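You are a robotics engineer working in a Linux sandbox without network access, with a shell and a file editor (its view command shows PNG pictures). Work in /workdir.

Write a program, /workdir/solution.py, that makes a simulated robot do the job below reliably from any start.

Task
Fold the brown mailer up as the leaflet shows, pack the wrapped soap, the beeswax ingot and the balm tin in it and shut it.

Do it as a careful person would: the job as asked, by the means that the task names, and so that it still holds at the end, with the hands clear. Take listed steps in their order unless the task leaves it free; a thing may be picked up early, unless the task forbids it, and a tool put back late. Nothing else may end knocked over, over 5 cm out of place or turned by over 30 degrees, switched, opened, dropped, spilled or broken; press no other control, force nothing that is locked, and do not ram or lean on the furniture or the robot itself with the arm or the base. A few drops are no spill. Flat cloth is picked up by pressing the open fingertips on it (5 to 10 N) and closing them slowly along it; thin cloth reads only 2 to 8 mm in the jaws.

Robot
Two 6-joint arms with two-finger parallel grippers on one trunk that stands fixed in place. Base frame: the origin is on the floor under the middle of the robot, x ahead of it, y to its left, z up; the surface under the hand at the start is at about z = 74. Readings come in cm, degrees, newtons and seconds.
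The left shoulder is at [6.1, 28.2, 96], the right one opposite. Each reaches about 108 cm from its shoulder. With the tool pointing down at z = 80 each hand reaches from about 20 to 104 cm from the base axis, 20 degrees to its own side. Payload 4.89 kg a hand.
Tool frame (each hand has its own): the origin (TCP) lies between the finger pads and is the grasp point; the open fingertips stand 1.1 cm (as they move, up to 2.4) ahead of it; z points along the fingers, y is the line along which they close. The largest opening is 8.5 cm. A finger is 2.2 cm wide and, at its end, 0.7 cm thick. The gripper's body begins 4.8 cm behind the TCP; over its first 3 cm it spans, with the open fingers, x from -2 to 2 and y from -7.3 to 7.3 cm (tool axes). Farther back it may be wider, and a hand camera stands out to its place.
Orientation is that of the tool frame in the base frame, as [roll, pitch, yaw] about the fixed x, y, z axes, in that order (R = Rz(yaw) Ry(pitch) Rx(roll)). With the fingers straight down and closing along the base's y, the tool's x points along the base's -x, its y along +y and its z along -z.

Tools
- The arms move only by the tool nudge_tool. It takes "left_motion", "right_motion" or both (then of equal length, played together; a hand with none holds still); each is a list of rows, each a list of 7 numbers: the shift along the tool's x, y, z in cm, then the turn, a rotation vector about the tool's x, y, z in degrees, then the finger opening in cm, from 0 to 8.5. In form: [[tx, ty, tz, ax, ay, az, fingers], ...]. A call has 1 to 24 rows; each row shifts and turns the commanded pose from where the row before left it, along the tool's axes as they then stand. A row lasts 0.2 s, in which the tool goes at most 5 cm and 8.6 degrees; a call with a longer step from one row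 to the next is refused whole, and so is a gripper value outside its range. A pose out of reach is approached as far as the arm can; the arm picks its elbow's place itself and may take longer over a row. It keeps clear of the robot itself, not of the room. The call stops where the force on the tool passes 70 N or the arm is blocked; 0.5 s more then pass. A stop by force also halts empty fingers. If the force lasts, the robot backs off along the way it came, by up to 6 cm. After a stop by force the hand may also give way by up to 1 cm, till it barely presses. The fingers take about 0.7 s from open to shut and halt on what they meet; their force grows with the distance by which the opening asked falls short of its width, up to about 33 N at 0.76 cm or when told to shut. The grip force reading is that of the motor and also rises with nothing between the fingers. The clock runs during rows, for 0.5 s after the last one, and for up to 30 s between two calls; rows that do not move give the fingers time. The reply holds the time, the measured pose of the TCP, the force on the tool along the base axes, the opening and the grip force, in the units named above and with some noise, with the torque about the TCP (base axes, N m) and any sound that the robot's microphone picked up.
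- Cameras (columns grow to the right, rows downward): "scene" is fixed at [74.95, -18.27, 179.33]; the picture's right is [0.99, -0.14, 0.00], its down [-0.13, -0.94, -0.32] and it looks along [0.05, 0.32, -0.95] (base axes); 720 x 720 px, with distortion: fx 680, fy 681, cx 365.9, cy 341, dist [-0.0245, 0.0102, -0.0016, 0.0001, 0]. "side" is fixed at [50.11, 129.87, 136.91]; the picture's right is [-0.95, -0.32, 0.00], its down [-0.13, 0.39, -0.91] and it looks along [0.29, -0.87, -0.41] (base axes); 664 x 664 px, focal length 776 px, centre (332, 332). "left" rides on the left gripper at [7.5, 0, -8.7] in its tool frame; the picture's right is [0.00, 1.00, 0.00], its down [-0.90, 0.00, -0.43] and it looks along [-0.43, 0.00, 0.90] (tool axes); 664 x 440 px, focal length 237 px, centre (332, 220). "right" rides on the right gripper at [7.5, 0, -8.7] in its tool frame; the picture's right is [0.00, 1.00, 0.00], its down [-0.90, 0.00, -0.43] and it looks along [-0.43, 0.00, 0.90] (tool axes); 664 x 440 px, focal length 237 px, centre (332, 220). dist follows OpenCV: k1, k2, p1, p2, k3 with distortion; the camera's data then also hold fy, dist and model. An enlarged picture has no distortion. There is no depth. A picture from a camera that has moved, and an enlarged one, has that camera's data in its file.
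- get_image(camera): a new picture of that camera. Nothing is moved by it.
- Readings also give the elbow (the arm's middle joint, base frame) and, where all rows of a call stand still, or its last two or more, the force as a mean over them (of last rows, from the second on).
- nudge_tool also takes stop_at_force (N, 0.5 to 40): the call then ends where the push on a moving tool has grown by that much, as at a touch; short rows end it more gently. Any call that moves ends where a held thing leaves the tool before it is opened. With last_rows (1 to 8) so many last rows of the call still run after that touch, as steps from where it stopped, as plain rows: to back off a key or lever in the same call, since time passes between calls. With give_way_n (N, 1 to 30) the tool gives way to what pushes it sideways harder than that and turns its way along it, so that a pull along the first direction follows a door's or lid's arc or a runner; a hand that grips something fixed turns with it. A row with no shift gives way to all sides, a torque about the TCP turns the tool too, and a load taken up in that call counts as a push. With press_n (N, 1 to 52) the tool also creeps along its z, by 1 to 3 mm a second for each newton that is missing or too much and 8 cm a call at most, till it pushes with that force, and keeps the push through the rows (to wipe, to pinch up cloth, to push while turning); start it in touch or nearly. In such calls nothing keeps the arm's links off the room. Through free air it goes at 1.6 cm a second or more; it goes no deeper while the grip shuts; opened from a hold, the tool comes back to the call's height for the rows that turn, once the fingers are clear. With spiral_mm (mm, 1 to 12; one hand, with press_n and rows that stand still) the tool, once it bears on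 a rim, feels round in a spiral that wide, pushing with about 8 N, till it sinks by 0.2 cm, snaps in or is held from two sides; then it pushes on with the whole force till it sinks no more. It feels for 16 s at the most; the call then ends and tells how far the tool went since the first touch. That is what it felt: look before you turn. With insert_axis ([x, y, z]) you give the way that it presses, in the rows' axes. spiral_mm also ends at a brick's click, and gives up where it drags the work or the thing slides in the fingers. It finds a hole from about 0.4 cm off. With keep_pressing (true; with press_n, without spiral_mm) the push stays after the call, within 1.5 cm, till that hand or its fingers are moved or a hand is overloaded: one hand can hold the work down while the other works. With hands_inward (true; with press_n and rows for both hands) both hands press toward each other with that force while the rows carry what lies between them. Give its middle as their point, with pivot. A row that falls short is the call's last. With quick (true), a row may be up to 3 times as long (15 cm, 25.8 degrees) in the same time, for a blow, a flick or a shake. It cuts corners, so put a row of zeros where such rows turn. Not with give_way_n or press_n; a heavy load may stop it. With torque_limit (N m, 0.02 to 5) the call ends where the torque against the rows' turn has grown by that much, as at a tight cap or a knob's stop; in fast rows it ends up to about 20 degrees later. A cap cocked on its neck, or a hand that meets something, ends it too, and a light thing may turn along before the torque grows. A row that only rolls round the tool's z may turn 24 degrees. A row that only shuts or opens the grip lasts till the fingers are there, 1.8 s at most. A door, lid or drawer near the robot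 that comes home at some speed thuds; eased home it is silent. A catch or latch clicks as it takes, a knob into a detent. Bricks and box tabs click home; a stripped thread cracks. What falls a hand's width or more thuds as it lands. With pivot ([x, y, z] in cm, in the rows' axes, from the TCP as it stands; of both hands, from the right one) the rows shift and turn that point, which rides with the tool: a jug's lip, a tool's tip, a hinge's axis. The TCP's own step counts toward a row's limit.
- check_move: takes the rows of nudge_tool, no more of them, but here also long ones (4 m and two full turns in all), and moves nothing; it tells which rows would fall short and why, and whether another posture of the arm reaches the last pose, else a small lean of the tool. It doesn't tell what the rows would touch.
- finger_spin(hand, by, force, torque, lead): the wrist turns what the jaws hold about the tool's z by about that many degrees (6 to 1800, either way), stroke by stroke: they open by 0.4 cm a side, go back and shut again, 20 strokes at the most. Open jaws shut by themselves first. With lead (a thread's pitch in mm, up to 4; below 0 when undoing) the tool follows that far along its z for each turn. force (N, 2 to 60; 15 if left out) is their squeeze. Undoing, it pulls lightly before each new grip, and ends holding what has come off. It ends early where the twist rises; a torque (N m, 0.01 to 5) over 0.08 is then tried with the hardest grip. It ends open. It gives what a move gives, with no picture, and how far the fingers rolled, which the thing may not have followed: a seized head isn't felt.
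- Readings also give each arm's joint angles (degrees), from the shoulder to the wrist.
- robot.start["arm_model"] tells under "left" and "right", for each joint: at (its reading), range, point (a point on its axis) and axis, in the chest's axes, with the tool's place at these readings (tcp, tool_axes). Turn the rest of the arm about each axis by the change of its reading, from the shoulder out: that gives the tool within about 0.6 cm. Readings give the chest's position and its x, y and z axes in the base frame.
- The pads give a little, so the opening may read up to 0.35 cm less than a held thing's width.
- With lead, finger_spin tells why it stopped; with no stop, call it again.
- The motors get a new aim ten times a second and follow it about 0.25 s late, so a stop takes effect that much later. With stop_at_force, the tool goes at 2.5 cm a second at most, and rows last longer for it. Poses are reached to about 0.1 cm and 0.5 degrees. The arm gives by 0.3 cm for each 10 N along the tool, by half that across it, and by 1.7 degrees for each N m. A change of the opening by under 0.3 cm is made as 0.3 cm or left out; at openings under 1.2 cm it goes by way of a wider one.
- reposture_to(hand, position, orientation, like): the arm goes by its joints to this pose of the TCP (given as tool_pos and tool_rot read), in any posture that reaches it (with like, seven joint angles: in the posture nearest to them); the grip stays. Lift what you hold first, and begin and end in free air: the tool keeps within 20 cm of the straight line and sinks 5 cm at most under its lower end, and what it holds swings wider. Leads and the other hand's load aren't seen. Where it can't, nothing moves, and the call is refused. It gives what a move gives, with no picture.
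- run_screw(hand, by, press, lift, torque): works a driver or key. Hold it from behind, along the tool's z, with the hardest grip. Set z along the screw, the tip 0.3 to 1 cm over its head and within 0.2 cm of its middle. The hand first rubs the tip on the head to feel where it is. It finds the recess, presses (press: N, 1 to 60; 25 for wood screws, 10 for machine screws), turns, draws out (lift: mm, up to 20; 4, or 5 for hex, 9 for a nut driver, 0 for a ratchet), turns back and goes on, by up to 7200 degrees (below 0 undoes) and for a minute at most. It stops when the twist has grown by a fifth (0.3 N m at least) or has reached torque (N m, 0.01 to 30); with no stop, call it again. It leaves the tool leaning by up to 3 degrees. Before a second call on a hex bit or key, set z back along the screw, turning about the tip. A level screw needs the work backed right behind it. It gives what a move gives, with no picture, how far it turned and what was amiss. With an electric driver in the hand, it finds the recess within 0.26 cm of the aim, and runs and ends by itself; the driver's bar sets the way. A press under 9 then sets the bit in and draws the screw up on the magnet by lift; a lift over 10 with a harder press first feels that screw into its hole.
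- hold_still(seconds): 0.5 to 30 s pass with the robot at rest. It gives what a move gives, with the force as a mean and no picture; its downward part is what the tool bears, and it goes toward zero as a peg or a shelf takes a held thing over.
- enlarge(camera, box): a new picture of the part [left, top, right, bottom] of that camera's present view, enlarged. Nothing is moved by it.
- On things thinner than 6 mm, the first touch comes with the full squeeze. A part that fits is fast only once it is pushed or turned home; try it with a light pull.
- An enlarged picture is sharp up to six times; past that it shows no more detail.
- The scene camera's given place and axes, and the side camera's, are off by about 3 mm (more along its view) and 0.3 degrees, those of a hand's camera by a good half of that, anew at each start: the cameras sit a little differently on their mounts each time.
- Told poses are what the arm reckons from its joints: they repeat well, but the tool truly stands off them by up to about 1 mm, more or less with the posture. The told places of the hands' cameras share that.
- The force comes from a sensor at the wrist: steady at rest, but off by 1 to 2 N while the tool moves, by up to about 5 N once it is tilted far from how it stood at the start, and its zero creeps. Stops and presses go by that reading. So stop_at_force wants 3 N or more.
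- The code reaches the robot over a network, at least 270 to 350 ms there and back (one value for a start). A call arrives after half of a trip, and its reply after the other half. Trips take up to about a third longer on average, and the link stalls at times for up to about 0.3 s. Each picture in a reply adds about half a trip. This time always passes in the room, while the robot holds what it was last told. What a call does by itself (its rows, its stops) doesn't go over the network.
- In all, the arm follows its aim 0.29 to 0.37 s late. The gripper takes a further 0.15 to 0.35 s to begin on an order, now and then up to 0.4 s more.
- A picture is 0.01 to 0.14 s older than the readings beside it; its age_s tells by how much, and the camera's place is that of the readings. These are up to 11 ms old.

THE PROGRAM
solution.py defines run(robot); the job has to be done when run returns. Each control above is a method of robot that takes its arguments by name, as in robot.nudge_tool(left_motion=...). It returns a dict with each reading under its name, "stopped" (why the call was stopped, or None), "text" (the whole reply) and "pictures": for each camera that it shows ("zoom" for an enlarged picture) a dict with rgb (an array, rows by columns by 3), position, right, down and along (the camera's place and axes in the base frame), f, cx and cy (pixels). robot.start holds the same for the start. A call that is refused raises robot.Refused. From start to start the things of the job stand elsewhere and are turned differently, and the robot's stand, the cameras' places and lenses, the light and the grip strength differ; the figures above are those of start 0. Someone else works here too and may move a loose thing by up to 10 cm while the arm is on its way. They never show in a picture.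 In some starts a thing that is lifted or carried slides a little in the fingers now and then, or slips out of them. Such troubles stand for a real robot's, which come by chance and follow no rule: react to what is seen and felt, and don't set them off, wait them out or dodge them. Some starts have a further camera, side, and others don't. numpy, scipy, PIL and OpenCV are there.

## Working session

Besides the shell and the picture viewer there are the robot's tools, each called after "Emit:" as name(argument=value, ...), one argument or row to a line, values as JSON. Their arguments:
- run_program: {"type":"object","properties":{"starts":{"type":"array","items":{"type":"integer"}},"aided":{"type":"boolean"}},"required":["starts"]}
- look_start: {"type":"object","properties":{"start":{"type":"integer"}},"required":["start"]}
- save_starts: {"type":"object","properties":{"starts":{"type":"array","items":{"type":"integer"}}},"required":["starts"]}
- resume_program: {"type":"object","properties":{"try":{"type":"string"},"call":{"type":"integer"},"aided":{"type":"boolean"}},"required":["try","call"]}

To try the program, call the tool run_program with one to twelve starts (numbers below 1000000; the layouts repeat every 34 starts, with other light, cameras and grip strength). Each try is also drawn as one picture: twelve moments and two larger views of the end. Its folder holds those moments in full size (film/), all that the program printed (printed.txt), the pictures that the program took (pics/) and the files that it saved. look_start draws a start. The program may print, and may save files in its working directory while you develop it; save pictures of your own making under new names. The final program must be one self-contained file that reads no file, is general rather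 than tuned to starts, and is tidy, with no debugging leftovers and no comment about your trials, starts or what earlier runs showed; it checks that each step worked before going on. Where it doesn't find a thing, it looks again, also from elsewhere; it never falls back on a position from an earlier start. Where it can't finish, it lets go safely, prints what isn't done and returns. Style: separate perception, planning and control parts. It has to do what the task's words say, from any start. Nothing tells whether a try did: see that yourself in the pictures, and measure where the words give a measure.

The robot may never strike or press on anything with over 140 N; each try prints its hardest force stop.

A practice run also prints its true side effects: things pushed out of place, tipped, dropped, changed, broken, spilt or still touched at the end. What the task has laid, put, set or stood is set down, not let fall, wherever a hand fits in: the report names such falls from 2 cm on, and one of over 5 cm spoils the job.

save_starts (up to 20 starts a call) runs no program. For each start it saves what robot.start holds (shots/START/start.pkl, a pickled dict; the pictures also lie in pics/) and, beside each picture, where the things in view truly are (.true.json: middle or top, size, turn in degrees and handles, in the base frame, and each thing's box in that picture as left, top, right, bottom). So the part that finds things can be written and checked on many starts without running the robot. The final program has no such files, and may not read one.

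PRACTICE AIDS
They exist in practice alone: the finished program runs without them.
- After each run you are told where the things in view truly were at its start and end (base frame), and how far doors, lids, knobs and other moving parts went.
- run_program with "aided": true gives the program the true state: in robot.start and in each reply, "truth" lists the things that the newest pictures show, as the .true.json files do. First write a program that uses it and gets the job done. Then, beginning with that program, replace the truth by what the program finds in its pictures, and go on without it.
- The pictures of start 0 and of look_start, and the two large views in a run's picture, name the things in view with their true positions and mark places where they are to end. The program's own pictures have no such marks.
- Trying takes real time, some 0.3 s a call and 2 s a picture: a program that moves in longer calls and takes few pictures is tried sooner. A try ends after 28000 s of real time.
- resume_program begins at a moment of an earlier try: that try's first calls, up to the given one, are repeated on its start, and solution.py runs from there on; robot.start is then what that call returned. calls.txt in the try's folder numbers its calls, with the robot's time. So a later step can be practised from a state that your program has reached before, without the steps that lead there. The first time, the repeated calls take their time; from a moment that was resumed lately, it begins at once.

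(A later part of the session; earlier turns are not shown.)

Emit:
run_program(
  starts=[306,254,226,219],
  aided=true,
)

```text
start 306: the program ran to its end; ended at 49 s after 26 calls; force stops 0; side effects: none; picture: runs/065_start306/film.png
truly, at the start (base frame, cm): brown mailer middle [72.7, 29.3, 74.1], turned -112.0 degrees; wrapped soap middle [86.0, -17.7, 75.8], turned 167.0 degrees; brown mailer inside top [73.0, 29.1, 74.3], turned -112.0 degrees; beeswax ingot middle [87.8, -9.7, 75.7], turned 167.0 degrees; balm tin middle [89.7, -1.7, 75.7], turned 167.0 degrees; brown mailer front wall middle [63.6, 32.9, 74.1], turned to 0.0 degrees (shut 90.0, open 0.0); brown mailer right front ear middle [58.9, 20.9, 74.1], turned to -0.0 degrees (shut 90.0, open 0.0); brown mailer left front ear middle [68.5, 44.8, 74.1], turned to -0.0 degrees (shut 90.0, open 0.0); brown mailer right outer wall middle [67.6, 16.5, 74.1], turned to 0.0 degrees (shut 90.0, open 0.0); brown mailer right wall top middle [66.2, 13.1, 74.1], turned to 0.0 degrees (shut 90.0, open 0.0); order board middle [87.8, -9.7, 74.4], turned 167.0 degrees; brown mailer left outer wall middle [77.8, 42.1, 74.1], turned to 0.0 degrees (shut 90.0, open 0.0); brown mailer right inner wall middle [64.8, 9.6, 74.1], turned to 0.0 degrees (shut 90.0, open 0.0); brown mailer left wall top middle [79.2, 45.5, 74.1], turned to 0.0 degrees (shut 90.0, open 0.0); brown mailer back wall middle [81.8, 25.6, 74.1], turned to -0.0 degrees (shut 90.0, open 0.0); brown mailer right back ear middle [76.9, 13.8, 74.1], turned to 0.0 degrees (shut 90.0, open 0.0)
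truly, at the end (base frame, cm): brown mailer middle [60.3, 21.7, 74.2], turned -90.0 degrees; wrapped soap middle [86.0, -17.7, 75.8], turned 167.0 degrees; brown mailer inside top [60.7, 21.7, 74.3], turned -90.0 degrees; beeswax ingot middle [87.8, -9.7, 75.7], turned 167.0 degrees; balm tin middle [89.7, -1.7, 75.7], turned 167.0 degrees; brown mailer right inner wall middle [60.3, 0.5, 74.2], turned to -0.0 degrees (shut 90.0, open 0.0); brown mailer left inner wall middle [60.3, 42.9, 74.2], turned to 0.0 degrees (shut 90.0, open 0.0); brown mailer right wall top middle [60.3, 4.2, 74.2], turned to 0.0 degrees (shut 90.0, open 0.0); brown mailer right front ear middle [50.6, 8.8, 74.2], turned to 1.3 degrees (shut 90.0, open 0.0); brown mailer left wall top middle [60.3, 39.2, 74.2], turned to 0.1 degrees (shut 90.0, open 0.0); brown mailer left front ear middle [50.6, 34.6, 74.1], turned to 0.0 degrees (shut 90.0, open 0.0); brown mailer right outer wall middle [60.3, 7.9, 74.2], turned to -0.0 degrees (shut 90.0, open 0.0); brown mailer left outer wall middle [60.3, 35.4, 74.1], turned to -0.0 degrees (shut 90.0, open 0.0); brown mailer right back ear middle [70.0, 8.8, 74.2], turned to 0.0 degrees (shut 90.0, open 0.0); brown mailer left back ear middle [69.9, 34.6, 74.2], turned to 0.1 degrees (shut 90.0, open 0.0); brown mailer front wall middle [50.5, 21.7, 74.1], turned to -0.1 degrees (shut 90.0, open 0.0)
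truly, parts that move: brown mailer front wall turns from 90 (shut) to 0 (open) degrees: 0 at the start, -0.1 to 0 on the way, -0.1 at the end; brown mailer right front ear turns from 90 (shut) to 0 (open) degrees: -0 at the start, -0 to 1.3 on the way, 1.3 at the end; brown mailer left front ear turns from 90 (shut) to 0 (open) degrees: -0 at the start, -0 to -0 on the way, 0 at the end; brown mailer right outer wall turns from 90 (shut) to 0 (open) degrees: 0 at the start, 0 to 0 on the way, -0 at the end; brown mailer right wall top turns from 90 (shut) to 0 (open) degrees: 0 at the start, 0 to 0 on the way, 0 at the end; brown mailer left outer wall turns from 90 (shut) to 0 (open) degrees: 0 at the start, 0 to 0 on the way, -0 at the end; brown mailer right inner wall turns from 90 (shut) to 0 (open) degrees: 0 at the start, 0 to 0 on the way, -0 at the end; brown mailer left wall top turns from 90 (shut) to 0 (open) degrees: 0 at the start, 0 to 0.1 on the way, 0.1 at the end
edge [0.41, 0.26] u 0.36

start 254: the program ran to its end; ended at 72 s after 38 calls; force stops 0; side effects: none; picture: runs/065_start254/film.png
truly, at the start (base frame, cm): brown mailer middle [71.0, 32.1, 74.1], turned -101.0 degrees; wrapped soap middle [94.6, -7.0, 75.8], turned -52.0 degrees; brown mailer inside top [71.4, 32.0, 74.3], turned -101.0 degrees; beeswax ingot middle [88.1, -12.0, 75.7], turned -52.0 degrees; balm tin middle [81.6, -17.0, 75.7], turned -52.0 degrees; brown mailer front wall middle [61.4, 34.0, 74.1], turned to 0.0 degrees (shut 90.0, open 0.0); brown mailer right front ear middle [59.0, 21.3, 74.1], turned to -0.0 degrees (shut 90.0, open 0.0); brown mailer left front ear middle [64.0, 46.6, 74.1], turned to -0.0 degrees (shut 90.0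, open 0.0); brown mailer right outer wall middle [68.4, 18.6, 74.1], turned to 0.0 degrees (shut 90.0, open 0.0); brown mailer right wall top middle [67.6, 14.9, 74.1], turned to 0.0 degrees (shut 90.0, open 0.0); brown mailer right inner wall middle [66.9, 11.3, 74.1], turned to 0.0 degrees (shut 90.0, open 0.0); brown mailer left outer wall middle [73.6, 45.6, 74.1], turned to 0.0 degrees (shut 90.0, open 0.0); brown mailer back wall middle [80.6, 30.2, 74.1], turned to -0.0 degrees (shut 90.0, open 0.0); brown mailer left wall top middle [74.4, 49.3, 74.1], turned to 0.0 degrees (shut 90.0, open 0.0); brown mailer right back ear middle [78.0, 17.6, 74.1], turned to 0.0 degrees (shut 90.0, open 0.0); brown mailer left inner wall middle [75.1, 52.9, 74.1], turned to 0.0 degrees (shut 90.0, open 0.0)
truly, at the end (base frame, cm): brown mailer middle [60.8, 21.9, 74.2], turned -90.0 degrees; wrapped soap middle [94.6, -7.0, 75.8], turned -52.0 degrees; brown mailer inside top [61.2, 21.9, 74.3], turned -90.0 degrees; beeswax ingot middle [88.1, -12.0, 75.7], turned -52.0 degrees; balm tin middle [81.6, -17.0, 75.7], turned -52.0 degrees; brown mailer left inner wall middle [60.7, 43.1, 74.2], turned to 0.0 degrees (shut 90.0, open 0.0); brown mailer right inner wall middle [60.8, 0.8, 74.2], turned to -0.0 degrees (shut 90.0, open 0.0); brown mailer left wall top middle [60.8, 39.4, 74.2], turned to 0.0 degrees (shut 90.0, open 0.0); brown mailer right front ear middle [51.1, 9.0, 74.1], turned to -0.4 degrees (shut 90.0, open 0.0); brown mailer left front ear middle [51.1, 34.8, 74.1], turned to 0.0 degrees (shut 90.0, open 0.0); brown mailer right wall top middle [60.8, 4.4, 74.2], turned to 0.0 degrees (shut 90.0, open 0.0); brown mailer left outer wall middle [60.8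, 35.7, 74.2], turned to -0.0 degrees (shut 90.0, open 0.0); brown mailer right outer wall middle [60.8, 8.2, 74.2], turned to 0.0 degrees (shut 90.0, open 0.0); brown mailer left back ear middle [70.4, 34.8, 74.2], turned to -0.0 degrees (shut 90.0, open 0.0); brown mailer right back ear middle [70.5, 9.1, 74.2], turned to 0.0 degrees (shut 90.0, open 0.0); brown mailer front wall middle [51.0, 21.9, 74.1], turned to -0.7 degrees (shut 90.0, open 0.0)
truly, parts that move: brown mailer front wall turns from 90 (shut) to 0 (open) degrees: 0 at the start, -0.7 to 0 on the way, -0.7 at the end; brown mailer right front ear turns from 90 (shut) to 0 (open) degrees: -0 at the start, -0.7 to 0.1 on the way, -0.4 at the end; brown mailer left front ear turns from 90 (shut) to 0 (open) degrees: -0 at the start, -0 to -0 on the way, 0 at the end; brown mailer right outer wall turns from 90 (shut) to 0 (open) degrees: 0 at the start, 0 to 0 on the way, 0 at the end; brown mailer right wall top turns from 90 (shut) to 0 (open) degrees: 0 at the start, 0 to 0 on the way, 0 at the end; brown mailer right inner wall turns from 90 (shut) to 0 (open) degrees: 0 at the start, 0 to 0 on the way, -0 at the end; brown mailer left outer wall turns from 90 (shut) to 0 (open) degrees: 0 at the start, 0 to 0 on the way, -0 at the end; brown mailer back wall turns from 90 (shut) to 0 (open) degrees: -0 at the start, -0 to -0 on the way, -0 at the end
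edge [-0.13, -0.76] u -0.29
edge [-0.13, -0.23] u -0.1

start 226: the program ran to its end; ended at 75 s after 38 calls; force stops 0; side effects: none; picture: runs/065_start226/film.png
truly, at the start (base frame, cm): brown mailer middle [72.8, 23.1, 74.1], turned -62.0 degrees; wrapped soap middle [78.6, -23.9, 75.8], turned -146.0 degrees; brown mailer inside top [73.1, 23.3, 74.3], turned -62.0 degrees; beeswax ingot middle [74.0, -17.1, 75.7], turned -146.0 degrees; balm tin middle [69.3, -10.3, 75.7], turned -146.0 degrees; brown mailer left front ear middle [58.2, 30.0, 74.1], turned to -0.0 degrees (shut 90.0, open 0.0); order board middle [74.0, -17.1, 74.4], turned -146.0 degrees; brown mailer left outer wall middle [66.4, 35.3, 74.1], turned to 0.0 degrees (shut 90.0, open 0.0); brown mailer left wall top middle [64.7, 38.6, 74.1], turned to 0.0 degrees (shut 90.0, open 0.0); brown mailer left inner wall middle [63.0, 41.8, 74.1], turned to 0.0 degrees (shut 90.0, open 0.0); brown mailer front wall middle [64.1, 18.6, 74.1], turned to 0.0 degrees (shut 90.0, open 0.0); brown mailer left back ear middle [75.4, 39.0, 74.1], turned to 0.0 degrees (shut 90.0, open 0.0); brown mailer back wall middle [81.5, 27.7, 74.1], turned to -0.0 degrees (shut 90.0, open 0.0); brown mailer right front ear middle [70.2, 7.2, 74.1], turned to -0.0 degrees (shut 90.0, open 0.0); brown mailer right inner wall middle [82.6, 4.4, 74.1], turned to 0.0 degrees (shut 90.0, open 0.0); brown mailer right outer wall middle [79.2, 10.9, 74.1], turned to 0.0 degrees (shut 90.0, open 0.0)
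truly, at the end (base frame, cm): brown mailer middle [60.8, 22.0, 74.2], turned -90.0 degrees; wrapped soap middle [78.6, -23.9, 75.8], turned -146.0 degrees; brown mailer inside top [61.2, 22.0, 74.3], turned -90.0 degrees; beeswax ingot middle [74.0, -17.1, 75.7], turned -146.0 degrees; balm tin middle [69.3, -10.3, 75.7], turned -146.0 degrees; brown mailer left inner wall middle [60.8, 43.1, 74.2], turned to 0.0 degrees (shut 90.0, open 0.0); brown mailer right inner wall middle [60.8, 0.8, 74.2], turned to 0.0 degrees (shut 90.0, open 0.0); brown mailer left wall top middle [60.8, 39.5, 74.2], turned to 0.0 degrees (shut 90.0, open 0.0); brown mailer left front ear middle [51.1, 34.9, 74.1], turned to 0.0 degrees (shut 90.0, open 0.0); brown mailer right wall top middle [60.8, 4.5, 74.2], turned to 0.0 degrees (shut 90.0, open 0.0); brown mailer right front ear middle [51.1, 9.1, 74.1], turned to -1.2 degrees (shut 90.0, open 0.0); brown mailer left outer wall middle [60.8, 35.7, 74.2], turned to 0.0 degrees (shut 90.0, open 0.0); brown mailer right outer wall middle [60.8, 8.2, 74.2], turned to 0.0 degrees (shut 90.0, open 0.0); brown mailer left back ear middle [70.5, 34.9, 74.2], turned to -0.0 degrees (shut 90.0, open 0.0); brown mailer right back ear middle [70.5, 9.1, 74.2], turned to 0.0 degrees (shut 90.0, open 0.0); brown mailer front wall middle [51.0, 22.0, 74.1], turned to -0.3 degrees (shut 90.0, open 0.0)
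truly, parts that move: brown mailer left front ear turns from 90 (shut) to 0 (open) degrees: -0 at the start, -0 to -0 on the way, 0 at the end; brown mailer left outer wall turns from 90 (shut) to 0 (open) degrees: 0 at the start, 0 to 0 on the way, 0 at the end; brown mailer left wall top turns from 90 (shut) to 0 (open) degrees: 0 at the start, 0 to 0 on the way, 0 at the end; brown mailer left inner wall turns from 90 (shut) to 0 (open) degrees: 0 at the start, 0 to 0 on the way, 0 at the end; brown mailer front wall turns from 90 (shut) to 0 (open) degrees: 0 at the start, -0.3 to 0 on the way, -0.3 at the end; brown mailer left back ear turns from 90 (shut) to 0 (open) degrees: 0 at the start, 0 to 0 on the way, -0 at the end; brown mailer back wall turns from 90 (shut) to 0 (open) degrees: -0 at the start, -0 to -0 on the way, -0 at the end; brown mailer right front ear turns from 90 (shut) to 0 (open) degrees: -0 at the start, -1.2 to 0.4 on the way, -1.2 at the end
edge [0.02, -0.92] u -0.11
edge [-0.2, -0.17] u -0.08

start 219: the program ran to its end; ended at 48 s after 26 calls; force stops 0; side effects: none; picture: runs/065_start219/film.png
truly, at the start (base frame, cm): brown mailer middle [71.7, 27.5, 74.1], turned -73.0 degrees; wrapped soap middle [75.4, -19.5, 75.8], turned -161.0 degrees; brown mailer inside top [72.1, 27.6, 74.3], turned -73.0 degrees; beeswax ingot middle [72.6, -11.8, 75.7], turned -161.0 degrees; balm tin middle [69.9, -4.0, 75.7], turned -161.0 degrees; brown mailer left front ear middle [58.8, 37.0, 74.1], turned to -0.0 degrees (shut 90.0, open 0.0); brown mailer front wall middle [62.4, 24.7, 74.1], turned to 0.0 degrees (shut 90.0, open 0.0); brown mailer left outer wall middle [67.8, 40.6, 74.1], turned to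 0.0 degrees (shut 90.0, open 0.0); brown mailer left wall top middle [66.7, 44.2, 74.1], turned to 0.0 degrees (shut 90.0, open 0.0); brown mailer left inner wall middle [65.7, 47.8, 74.1], turned to 0.0 degrees (shut 90.0, open 0.0); order board middle [72.6, -11.8, 74.4], turned -161.0 degrees; brown mailer left back ear middle [77.3, 42.6, 74.1], turned to 0.0 degrees (shut 90.0, open 0.0); brown mailer right front ear middle [66.2, 12.4, 74.1], turned to -0.0 degrees (shut 90.0, open 0.0); brown mailer back wall middle [81.1, 30.3, 74.1], turned to -0.0 degrees (shut 90.0, open 0.0); brown mailer right outer wall middle [75.7, 14.3, 74.1], turned to 0.0 degrees (shut 90.0, open 0.0); brown mailer right inner wall middle [77.8, 7.2, 74.1], turned to 0.0 degrees (shut 90.0, open 0.0)
truly, at the end (base frame, cm): brown mailer middle [60.9, 27.1, 74.2], turned -89.0 degrees; wrapped soap middle [75.4, -19.5, 75.8], turned -161.0 degrees; brown mailer inside top [61.3, 27.1, 74.3], turned -89.0 degrees; beeswax ingot middle [72.6, -11.8, 75.7], turned -161.0 degrees; balm tin middle [69.9, -4.0, 75.7], turned -161.0 degrees; brown mailer left inner wall middle [60.7, 48.2, 74.2], turned to 0.0 degrees (shut 90.0, open 0.0); brown mailer right inner wall middle [61.1, 5.9, 74.2], turned to 0.0 degrees (shut 90.0, open 0.0); brown mailer left wall top middle [60.7, 44.5, 74.2], turned to 0.0 degrees (shut 90.0, open 0.0); brown mailer right front ear middle [51.4, 14.1, 74.1], turned to -0.4 degrees (shut 90.0, open 0.0); brown mailer left front ear middle [51.1, 39.8, 74.1], turned to 0.0 degrees (shut 90.0, open 0.0); brown mailer right wall top middle [61.1, 9.6, 74.2], turned to 0.0 degrees (shut 90.0, open 0.0); brown mailer left outer wall middle [60.8, 40.8,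 74.2], turned to 0.0 degrees (shut 90.0, open 0.0); brown mailer right outer wall middle [61.0, 13.3, 74.2], turned to 0.0 degrees (shut 90.0, open 0.0); brown mailer left back ear middle [70.4, 40.0, 74.2], turned to -0.0 degrees (shut 90.0, open 0.0); brown mailer right back ear middle [70.7, 14.3, 74.2], turned to 0.0 degrees (shut 90.0, open 0.0); order board middle [72.6, -11.8, 74.4], turned -161.0 degrees
truly, parts that move: brown mailer left front ear turns from 90 (shut) to 0 (open) degrees: -0 at the start, -0 to -0 on the way, 0 at the end; brown mailer front wall turns from 90 (shut) to 0 (open) degrees: 0 at the start, -0.2 to 0 on the way, -0.2 at the end; brown mailer left outer wall turns from 90 (shut) to 0 (open) degrees: 0 at the start, 0 to 0 on the way, 0 at the end; brown mailer left wall top turns from 90 (shut) to 0 (open) degrees: 0 at the start, 0 to 0 on the way, 0 at the end; brown mailer left inner wall turns from 90 (shut) to 0 (open) degrees: 0 at the start, 0 to 0 on the way, 0 at the end; brown mailer left back ear turns from 90 (shut) to 0 (open) degrees: 0 at the start, 0 to 0 on the way, -0 at the end; brown mailer right front ear turns from 90 (shut) to 0 (open) degrees: -0 at the start, -0.4 to 0.3 on the way, -0.4 at the end; brown mailer back wall turns from 90 (shut) to 0 (open) degrees: -0 at the start, -0 to -0 on the way, -0 at the end
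edge [-0.12, -0.54] u -0.1
```

```bash
cd /workdir; ./mk final; cmp solution.py final_065.py && echo "full program back in place"
```

```text
1612 solution.py
full program back in place
```

Emit:
run_program(
  starts=[312,313,314,315,316,317,318,319,320,321,322,323],
)

```text
start 312: the program ran to its end; ended at 834 s after 348 calls; force stops 0; side effects: none; picture: runs/066_start312/film.png
truly, at the start (base frame, cm): brown mailer middle [71.6, 25.6, 74.1], turned -77.0 degrees; wrapped soap middle [75.5, -27.6, 75.8], turned 130.0 degrees; brown mailer inside top [71.9, 25.7, 74.3], turned -77.0 degrees; beeswax ingot middle [81.7, -22.4, 75.7], turned 130.0 degrees; balm tin middle [88.0, -17.1, 75.7], turned 130.0 degrees; brown mailer front wall middle [62.0, 23.5, 74.1], turned to 0.0 degrees (shut 90.0, open 0.0); brown mailer left front ear middle [59.3, 36.0, 74.1], turned to -0.0 degrees (shut 90.0, open 0.0); brown mailer right front ear middle [65.0, 10.9, 74.1], turned to -0.0 degrees (shut 90.0, open 0.0); brown mailer left outer wall middle [68.5, 39.0, 74.1], turned to 0.0 degrees (shut 90.0, open 0.0); brown mailer left wall top middle [67.7, 42.7, 74.1], turned to 0.0 degrees (shut 90.0, open 0.0); brown mailer right outer wall middle [74.6, 12.2, 74.1], turned to 0.0 degrees (shut 90.0, open 0.0); brown mailer left inner wall middle [66.8, 46.3, 74.1], turned to 0.0 degrees (shut 90.0, open 0.0); brown mailer right wall top middle [75.4, 8.6, 74.1], turned to 0.0 degrees (shut 90.0, open 0.0); brown mailer back wall middle [81.1, 27.8, 74.1], turned to -0.0 degrees (shut 90.0, open 0.0); brown mailer left back ear middle [78.1, 40.3, 74.1], turned to 0.0 degrees (shut 90.0, open 0.0); brown mailer right inner wall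 middle [76.3, 5.0, 74.1], turned to 0.0 degrees (shut 90.0, open 0.0)
truly, at the end (base frame, cm): brown mailer middle [69.5, 22.4, 74.1], turned -90.0 degrees; wrapped soap middle [69.9, 28.3, 75.2], turned -178.0 degrees; brown mailer inside top [69.9, 22.4, 74.3], turned -90.0 degrees; beeswax ingot middle [69.6, 16.2, 75.1], turned 169.0 degrees; balm tin middle [71.1, 21.7, 75.1], turned 130.0 degrees; brown mailer left wall top middle [69.5, 32.4, 80.9], turned to 91.9 degrees (shut 90.0, open 0.0); brown mailer left front ear middle [66.0, 32.4, 77.5], turned to 89.6 degrees (shut 90.0, open 0.0); brown mailer right wall top middle [69.5, 12.4, 81.0], turned to 89.2 degrees (shut 90.0, open 0.0); brown mailer right front ear middle [66.0, 12.4, 77.5], turned to 89.6 degrees (shut 90.0, open 0.0); brown mailer left outer wall middle [69.5, 32.8, 77.6], turned to 89.6 degrees (shut 90.0, open 0.0); brown mailer right outer wall middle [69.5, 12.0, 77.6], turned to 89.6 degrees (shut 90.0, open 0.0); brown mailer left inner wall middle [69.5, 32.0, 77.6], turned to 87.5 degrees (shut 90.0, open 0.0); brown mailer left lid wing middle [69.6, 31.6, 78.2], turned to 89.1 degrees (shut 90.0, open 0.0); brown mailer right inner wall middle [69.5, 12.8, 77.6], turned to 90.2 degrees (shut 90.0, open 0.0); brown mailer right lid wing middle [69.6, 13.2, 78.2], turned to 89.1 degrees (shut 90.0, open 0.0); brown mailer left back ear middle [73.0, 32.4, 77.4], turned to 89.6 degrees (shut 90.0, open 0.0)
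truly, parts that move: brown mailer front wall turns from 90 (shut) to 0 (open) degrees: 0 at the start, -2.3 to 138.4 on the way, 89.4 at the end; brown mailer left front ear turns from 90 (shut) to 0 (open) degrees: -0 at the start, -7.2 to 154 on the way, 89.6 at the end; brown mailer right front ear turns from 90 (shut) to 0 (open) degrees: -0 at the start, -7.2 to 144 on the way, 89.6 at the end; brown mailer left outer wall turns from 90 (shut) to 0 (open) degrees: 0 at the start, 0 to 90.4 on the way, 89.6 at the end; brown mailer left wall top turns from 90 (shut) to 0 (open) degrees: 0 at the start, 0 to 98.5 on the way, 91.9 at the end; brown mailer right outer wall turns from 90 (shut) to 0 (open) degrees: 0 at the start, 0 to 94.5 on the way, 89.6 at the end; brown mailer left inner wall turns from 90 (shut) to 0 (open) degrees: 0 at the start, 0 to 106.3 on the way, 87.5 at the end; brown mailer right wall top turns from 90 (shut) to 0 (open) degrees: 0 at the start, -0.7 to 92.4 on the way, 89.2 at the end
The mailer is folded, packed and shut.

start 313: the program ran to its end; ended at 813 s after 347 calls; force stops 0; side effects: none; picture: runs/066_start313/film.png
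truly, at the start (base frame, cm): brown mailer middle [78.8, 28.8, 74.1], turned -161.0 degrees; wrapped soap middle [77.1, -26.0, 75.8], turned -150.0 degrees; brown mailer inside top [79.0, 28.4, 74.3], turned -161.0 degrees; beeswax ingot middle [73.0, -18.9, 75.7], turned -150.0 degrees; balm tin middle [68.9, -11.8, 75.7], turned -150.0 degrees; brown mailer right inner wall middle [58.8, 21.9, 74.1], turned to 0.0 degrees (shut 90.0, open 0.0); brown mailer right wall top middle [62.3, 23.1, 74.1], turned to 0.0 degrees (shut 90.0, open 0.0); brown mailer right outer wall middle [65.8, 24.3, 74.1], turned to -0.0 degrees (shut 90.0, open 0.0); brown mailer right front ear middle [63.5, 33.8, 74.1], turned to -0.0 degrees (shut 90.0, open 0.0); order board middle [73.0, -18.9, 74.4], turned -150.0 degrees; brown mailer right back ear middle [69.8, 15.5, 74.1], turned to 0.0 degrees (shut 90.0, open 0.0); brown mailer front wall middle [75.7, 38.1, 74.1], turned to 0.0 degrees (shut 90.0, open 0.0); brown mailer right lid wing middle [74.1, 6.5, 74.1], turned to 0.0 degrees (shut 90.0, open 0.0); brown mailer back wall middle [82.0, 19.5, 74.1], turned to -0.0 degrees (shut 90.0, open 0.0)
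truly, at the end (base frame, cm): brown mailer middle [69.6, 22.2, 74.1], turned -91.0 degrees; wrapped soap middle [70.0, 28.1, 75.2], turned -179.0 degrees; brown mailer inside top [70.0, 22.2, 74.3], turned -91.0 degrees; beeswax ingot middle [70.1, 15.9, 75.1], turned -179.0 degrees; balm tin middle [71.2, 21.5, 75.1], turned -150.0 degrees; brown mailer right wall top middle [69.4, 12.2, 81.0], turned to 89.0 degrees (shut 90.0, open 0.0); brown mailer left wall top middle [69.7, 32.3, 80.9], turned to 92.1 degrees (shut 90.0, open 0.0); brown mailer left front ear middle [66.2, 32.3, 77.5], turned to 89.6 degrees (shut 90.0, open 0.0); brown mailer right front ear middle [65.9, 12.3, 77.5], turned to 89.6 degrees (shut 90.0, open 0.0); brown mailer right outer wall middle [69.4, 11.9, 77.6], turned to 89.6 degrees (shut 90.0, open 0.0); brown mailer left outer wall middle [69.8, 32.6, 77.6], turned to 89.6 degrees (shut 90.0, open 0.0); brown mailer right inner wall middle [69.5, 12.6, 77.6], turned to 90.4 degrees (shut 90.0, open 0.0); brown mailer right lid wing middle [69.5, 13.0, 78.2], turned to 89.2 degrees (shut 90.0, open 0.0); brown mailer left inner wall middle [69.7, 31.9, 77.6], turned to 87.3 degrees (shut 90.0, open 0.0); brown mailer left lid wing middle [69.8, 31.4, 78.2], turned to 90.7 degrees (shut 90.0, open 0.0); brown mailer right back ear middle [72.9, 12.2, 77.4], turned to 89.6 degrees (shut 90.0, open 0.0)
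truly, parts that move: brown mailer right inner wall turns from 90 (shut) to 0 (open) degrees: 0 at the start, 0 to 110.9 on the way, 90.4 at the end; brown mailer right wall top turns from 90 (shut) to 0 (open) degrees: 0 at the start, -0.8 to 92.5 on the way, 89 at the end; brown mailer right outer wall turns from 90 (shut) to 0 (open) degrees: -0 at the start, -0 to 94.6 on the way, 89.6 at the end; brown mailer right front ear turns from 90 (shut) to 0 (open) degrees: -0 at the start, -7.2 to 143.7 on the way, 89.6 at the end; brown mailer right back ear turns from 90 (shut) to 0 (open) degrees: 0 at the start, -6.1 to 140.8 on the way, 89.6 at the end; brown mailer front wall turns from 90 (shut) to 0 (open) degrees: 0 at the start, -1.7 to 138.5 on the way, 89.3 at the end; brown mailer right lid wing turns from 90 (shut) to 0 (open) degrees: 0 at the start, -1.2 to 150.9 on the way, 89.2 at the end; brown mailer back wall turns from 90 (shut) to 0 (open) degrees: -0 at the start, -0.9 to 138.6 on the way, 90.9 at the end
The mailer is folded, packed and shut.

start 314: the program ran to its end; ended at 846 s after 346 calls; force stops 0; side effects: none; picture: runs/066_start314/film.png
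truly, at the start (base frame, cm): brown mailer middle [76.7, 17.2, 74.1], turned -127.0 degrees; wrapped soap middle [74.6, -11.1, 75.8], turned 46.0 degrees; brown mailer inside top [77.0, 16.9, 74.3], turned -127.0 degrees; beeswax ingot middle [80.5, -16.8, 75.7], turned 46.0 degrees; balm tin middle [86.5, -22.5, 75.7], turned 46.0 degrees; brown mailer left front ear middle [76.7, 33.3, 74.1], turned to -0.0 degrees (shut 90.0, open 0.0); brown mailer front wall middle [68.9, 23.0, 74.1], turned to 0.0 degrees (shut 90.0, open 0.0); brown mailer left outer wall middle [85.0, 28.1, 74.1], turned to 0.0 degrees (shut 90.0, open 0.0); brown mailer left wall top middle [87.2, 31.1, 74.1], turned to 0.0 degrees (shut 90.0, open 0.0); brown mailer left inner wall middle [89.4, 34.1, 74.1], turned to 0.0 degrees (shut 90.0, open 0.0); brown mailer right front ear middle [61.2, 12.7, 74.1], turned to -0.0 degrees (shut 90.0, open 0.0); brown mailer left back ear middle [92.2, 21.6, 74.1], turned to 0.0 degrees (shut 90.0, open 0.0); brown mailer back wall middle [84.6, 11.3, 74.1], turned to -0.0 degrees (shut 90.0, open 0.0); brown mailer right outer wall middle [68.4, 6.2, 74.1], turned to 0.0 degrees (shut 90.0, open 0.0); order board middle [80.5, -16.8, 74.4], turned 46.0 degrees; brown mailer right wall top middle [66.2, 3.2, 74.1], turned to 0.0 degrees (shut 90.0, open 0.0)
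truly, at the end (base frame, cm): brown mailer middle [69.5, 22.5, 74.1], turned -91.0 degrees; wrapped soap middle [69.8, 28.5, 75.2], turned 0.0 degrees; brown mailer inside top [69.9, 22.5, 74.3], turned -91.0 degrees; beeswax ingot middle [69.7, 16.1, 75.1], turned -2.0 degrees; balm tin middle [71.0, 21.9, 75.1], turned 46.0 degrees; brown mailer left wall top middle [69.6, 32.5, 80.9], turned to 91.9 degrees (shut 90.0, open 0.0); brown mailer left front ear middle [66.0, 32.5, 77.5], turned to 89.6 degrees (shut 90.0, open 0.0); brown mailer right wall top middle [69.3, 12.5, 80.9], turned to 91.6 degrees (shut 90.0, open 0.0); brown mailer right front ear middle [65.8, 12.5, 77.5], turned to 89.6 degrees (shut 90.0, open 0.0); brown mailer left outer wall middle [69.6, 32.8, 77.6], turned to 89.6 degrees (shut 90.0, open 0.0); brown mailer right outer wall middle [69.3, 12.1, 77.6], turned to 89.6 degrees (shut 90.0, open 0.0); brown mailer left inner wall middle [69.6, 32.1, 77.6], turned to 87.5 degrees (shut 90.0, open 0.0); brown mailer left lid wing middle [69.6, 31.7, 78.2], turned to 89.1 degrees (shut 90.0, open 0.0); brown mailer right inner wall middle [69.3, 12.9, 77.6], turned to 87.8 degrees (shut 90.0, open 0.0); brown mailer right lid wing middle [69.4, 13.3, 78.2], turned to 89.2 degrees (shut 90.0, open 0.0); brown mailer left back ear middle [73.0, 32.5, 77.4], turned to 89.6 degrees (shut 90.0, open 0.0)
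truly, parts that move: brown mailer left front ear turns from 90 (shut) to 0 (open) degrees: -0 at the start, -6.2 to 156.9 on the way, 89.6 at the end; brown mailer front wall turns from 90 (shut) to 0 (open) degrees: 0 at the start, -1.8 to 137.9 on the way, 89.3 at the end; brown mailer left outer wall turns from 90 (shut) to 0 (open) degrees: 0 at the start, 0 to 90.4 on the way, 89.6 at the end; brown mailer left wall top turns from 90 (shut) to 0 (open) degrees: 0 at the start, 0 to 98.6 on the way, 91.9 at the end; brown mailer left inner wall turns from 90 (shut) to 0 (open) degrees: 0 at the start, 0 to 109.7 on the way, 87.5 at the end; brown mailer right front ear turns from 90 (shut) to 0 (open) degrees: -0 at the start, -6.2 to 144.1 on the way, 89.6 at the end; brown mailer left back ear turns from 90 (shut) to 0 (open) degrees: 0 at the start, -1.1 to 154.8 on the way, 89.6 at the end; brown mailer back wall turns from 90 (shut) to 0 (open) degrees: -0 at the start, -1.3 to 139.5 on the way, 91 at the end
The mailer is folded, packed and shut.

start 315: the program ran to its end; ended at 828 s after 346 calls; force stops 0; side effects: none; picture: runs/066_start315/film.png
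truly, at the start (base frame, cm): brown mailer middle [71.5, 24.1, 74.1], turned -70.0 degrees; wrapped soap middle [79.5, -29.2, 75.8], turned -159.0 degrees; brown mailer inside top [71.9, 24.3, 74.3], turned -70.0 degrees; beeswax ingot middle [76.5, -21.6, 75.7], turned -159.0 degrees; balm tin middle [73.5, -14.0, 75.7], turned -159.0 degrees; order board middle [76.5, -21.6, 74.4], turned -159.0 degrees; brown mailer front wall middle [62.3, 20.9, 74.1], turned to 0.0 degrees (shut 90.0, open 0.0); brown mailer left front ear middle [58.1, 33.0, 74.1], turned to -0.0 degrees (shut 90.0, open 0.0); brown mailer right front ear middle [66.7, 8.8, 74.1], turned to -0.0 degrees (shut 90.0, open 0.0); brown mailer left outer wall middle [66.9, 37.1, 74.1], turned to 0.0 degrees (shut 90.0, open 0.0); brown mailer right outer wall middle [76.1, 11.2, 74.1], turned to 0.0 degrees (shut 90.0, open 0.0); brown mailer right inner wall middle [78.6, 4.2, 74.1], turned to 0.0 degrees (shut 90.0, open 0.0); brown mailer left wall top middle [65.7, 40.6, 74.1], turned to 0.0 degrees (shut 90.0, open 0.0); brown mailer right wall top middle [77.4, 7.7, 74.1], turned to 0.0 degrees (shut 90.0, open 0.0); brown mailer left inner wall middle [64.4, 44.1, 74.1], turned to 0.0 degrees (shut 90.0, open 0.0); brown mailer back wall middle [80.8, 27.4, 74.1], turned to -0.0 degrees (shut 90.0, open 0.0)
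truly, at the end (base frame, cm): brown mailer middle [69.7, 22.4, 74.1], turned -91.0 degrees; wrapped soap middle [70.1, 28.2, 75.2], turned -180.0 degrees; brown mailer inside top [70.1, 22.4, 74.3], turned -91.0 degrees; beeswax ingot middle [69.9, 15.7, 75.1], turned 177.0 degrees; balm tin middle [71.2, 21.5, 75.1], turned -159.0 degrees; brown mailer left wall top middle [69.9, 32.4, 80.9], turned to 92.1 degrees (shut 90.0, open 0.0); brown mailer left front ear middle [66.3, 32.5, 77.5], turned to 89.6 degrees (shut 90.0, open 0.0); brown mailer right wall top middle [69.5, 12.4, 80.9], turned to 92.2 degrees (shut 90.0, open 0.0); brown mailer right front ear middle [65.9, 12.4, 77.5], turned to 89.6 degrees (shut 90.0, open 0.0); brown mailer left outer wall middle [69.9, 32.7, 77.6], turned to 89.6 degrees (shut 90.0, open 0.0); brown mailer right outer wall middle [69.5, 12.0, 77.6], turned to 89.6 degrees (shut 90.0, open 0.0); brown mailer left inner wall middle [69.9, 32.0, 77.6], turned to 87.3 degrees (shut 90.0, open 0.0); brown mailer left lid wing middle [69.9, 31.6, 78.2], turned to 89.3 degrees (shut 90.0, open 0.0); brown mailer right inner wall middle [69.5, 12.8, 77.6], turned to 87.2 degrees (shut 90.0, open 0.0); brown mailer right lid wing middle [69.5, 13.1, 78.2], turned to 89.1 degrees (shut 90.0, open 0.0); brown mailer left back ear middle [73.3, 32.3, 77.4], turned to 89.6 degrees (shut 90.0, open 0.0)
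truly, parts that move: brown mailer front wall turns from 90 (shut) to 0 (open) degrees: 0 at the start, -2.4 to 138.3 on the way, 89.3 at the end; brown mailer left front ear turns from 90 (shut) to 0 (open) degrees: -0 at the start, -6.9 to 155.5 on the way, 89.6 at the end; brown mailer right front ear turns from 90 (shut) to 0 (open) degrees: -0 at the start, -6.9 to 145.9 on the way, 89.6 at the end; brown mailer left outer wall turns from 90 (shut) to 0 (open) degrees: 0 at the start, 0 to 90.4 on the way, 89.6 at the end; brown mailer right outer wall turns from 90 (shut) to 0 (open) degrees: 0 at the start, 0 to 94.7 on the way, 89.6 at the end; brown mailer right inner wall turns from 90 (shut) to 0 (open) degrees: 0 at the start, 0 to 109.2 on the way, 87.2 at the end; brown mailer left wall top turns from 90 (shut) to 0 (open) degrees: 0 at the start, 0 to 98.9 on the way, 92.1 at the end; brown mailer right wall top turns from 90 (shut) to 0 (open) degrees: 0 at the start, -0.7 to 98.8 on the way, 92.2 at the end
The mailer is folded, packed and shut.

start 316: the program ran to its end; ended at 876 s after 366 calls; force stops 0; side effects: none; picture: runs/066_start316/film.png
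truly, at the start (base frame, cm): brown mailer middle [77.4, 29.8, 74.1], turned -54.0 degrees; wrapped soap middle [68.8, -8.8, 75.8], turned 89.0 degrees; brown mailer inside top [77.8, 30.0, 74.3], turned -54.0 degrees; beeswax ingot middle [77.0, -9.0, 75.7], turned 89.0 degrees; balm tin middle [85.2, -9.2, 75.7], turned 89.0 degrees; brown mailer left outer wall middle [69.4, 40.9, 74.1], turned to 0.0 degrees (shut 90.0, open 0.0); brown mailer left front ear middle [62.1, 34.5, 74.1], turned to -0.0 degrees (shut 90.0, open 0.0); brown mailer left wall top middle [67.2, 43.9, 74.1], turned to 0.0 degrees (shut 90.0, open 0.0); brown mailer left inner wall middle [65.0, 46.9, 74.1], turned to 0.0 degrees (shut 90.0, open 0.0); order board middle [77.0, -9.0, 74.4], turned 89.0 degrees; brown mailer front wall middle [69.5, 24.0, 74.1], turned to 0.0 degrees (shut 90.0, open 0.0); brown mailer left back ear middle [77.7, 45.9, 74.1], turned to 0.0 degrees (shut 90.0, open 0.0); brown mailer back wall middle [85.4, 35.5, 74.1], turned to -0.0 degrees (shut 90.0, open 0.0); brown mailer left lid wing middle [86.4, 50.8, 74.1], turned to 0.0 degrees (shut 90.0, open 0.0); brown mailer right front ear middle [77.2, 13.7, 74.1], turned to -0.0 degrees (shut 90.0, open 0.0); brown mailer right outer wall middle [85.5, 18.7, 74.1], turned to 0.0 degrees (shut 90.0, open 0.0)
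truly, at the end (base frame, cm): brown mailer middle [69.6, 24.6, 74.1], turned -91.0 degrees; wrapped soap middle [70.0, 30.6, 75.2], turned 0.0 degrees; brown mailer inside top [70.0, 24.6, 74.3], turned -91.0 degrees; beeswax ingot middle [69.5, 18.4, 75.1], turned -8.0 degrees; balm tin middle [71.1, 24.1, 75.1], turned 84.0 degrees; brown mailer left wall top middle [69.7, 34.6, 80.9], turned to 91.7 degrees (shut 90.0, open 0.0); brown mailer left front ear middle [66.1, 34.6, 77.5], turned to 89.6 degrees (shut 90.0, open 0.0); brown mailer right wall top middle [69.4, 14.5, 80.9], turned to 91.9 degrees (shut 90.0, open 0.0); brown mailer right front ear middle [65.9, 14.6, 77.5], turned to 89.6 degrees (shut 90.0, open 0.0); brown mailer left outer wall middle [69.7, 34.9, 77.6], turned to 89.6 degrees (shut 90.0, open 0.0); brown mailer right outer wall middle [69.4, 14.2, 77.6], turned to 89.6 degrees (shut 90.0, open 0.0); brown mailer left inner wall middle [69.7, 34.2, 77.6], turned to 87.7 degrees (shut 90.0, open 0.0); brown mailer left lid wing middle [69.7, 33.8, 78.2], turned to 89.4 degrees (shut 90.0, open 0.0); brown mailer right inner wall middle [69.4, 14.9, 77.6], turned to 87.5 degrees (shut 90.0, open 0.0); brown mailer right lid wing middle [69.5, 15.3, 78.2], turned to 89.1 degrees (shut 90.0, open 0.0); brown mailer left back ear middle [73.2, 34.5, 77.4], turned to 89.6 degrees (shut 90.0, open 0.0)
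truly, parts that move: brown mailer left outer wall turns from 90 (shut) to 0 (open) degrees: 0 at the start, 0 to 90.4 on the way, 89.6 at the end; brown mailer left front ear turns from 90 (shut) to 0 (open) degrees: -0 at the start, -5.9 to 154 on the way, 89.6 at the end; brown mailer left wall top turns from 90 (shut) to 0 (open) degrees: 0 at the start, 0 to 98.7 on the way, 91.7 at the end; brown mailer left inner wall turns from 90 (shut) to 0 (open) degrees: 0 at the start, 0 to 108.2 on the way, 87.7 at the end; brown mailer front wall turns from 90 (shut) to 0 (open) degrees: 0 at the start, -1.8 to 137.8 on the way, 89.3 at the end; brown mailer left back ear turns from 90 (shut) to 0 (open) degrees: 0 at the start, -1.2 to 155 on the way, 89.6 at the end; brown mailer back wall turns from 90 (shut) to 0 (open) degrees: -0 at the start, -0.8 to 139.2 on the way, 90.9 at the end; brown mailer left lid wing turns from 90 (shut) to 0 (open) degrees: 0 at the start, 0 to 151 on the way, 89.4 at the end
The mailer is folded, packed and shut.

start 317: the program ran to its end; ended at 878 s after 364 calls; force stops 0; side effects: none; picture: runs/066_start317/film.png
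truly, at the start (base frame, cm): brown mailer middle [74.0, 28.7, 74.1], turned -44.0 degrees; wrapped soap middle [82.0, -7.4, 75.8], turned -67.0 degrees; brown mailer inside top [74.3, 29.0, 74.3], turned -44.0 degrees; beeswax ingot middle [74.5, -10.6, 75.7], turned -67.0 degrees; balm tin middle [67.0, -13.8, 75.7], turned -67.0 degrees; brown mailer left front ear middle [58.0, 30.6, 74.1], turned to -0.0 degrees (shut 90.0, open 0.0); brown mailer left outer wall middle [64.0, 38.2, 74.1], turned to 0.0 degrees (shut 90.0, open 0.0); brown mailer front wall middle [67.3, 21.7, 74.1], turned to 0.0 degrees (shut 90.0, open 0.0); brown mailer left wall top middle [61.3, 40.8, 74.1], turned to 0.0 degrees (shut 90.0, open 0.0); brown mailer left inner wall middle [58.7, 43.3, 74.1], turned to 0.0 degrees (shut 90.0, open 0.0); order board middle [74.5, -10.6, 74.4], turned -67.0 degrees; brown mailer left back ear middle [71.3, 44.6, 74.1], turned to 0.0 degrees (shut 90.0, open 0.0); brown mailer right front ear middle [76.7, 12.9, 74.1], turned to -0.0 degrees (shut 90.0, open 0.0); brown mailer back wall middle [80.8, 35.9, 74.1], turned to -0.0 degrees (shut 90.0, open 0.0); brown mailer right outer wall middle [84.0, 19.3, 74.1], turned to 0.0 degrees (shut 90.0, open 0.0); brown mailer left lid wing middle [78.9, 51.0, 74.1], turned to 0.0 degrees (shut 90.0, open 0.0)
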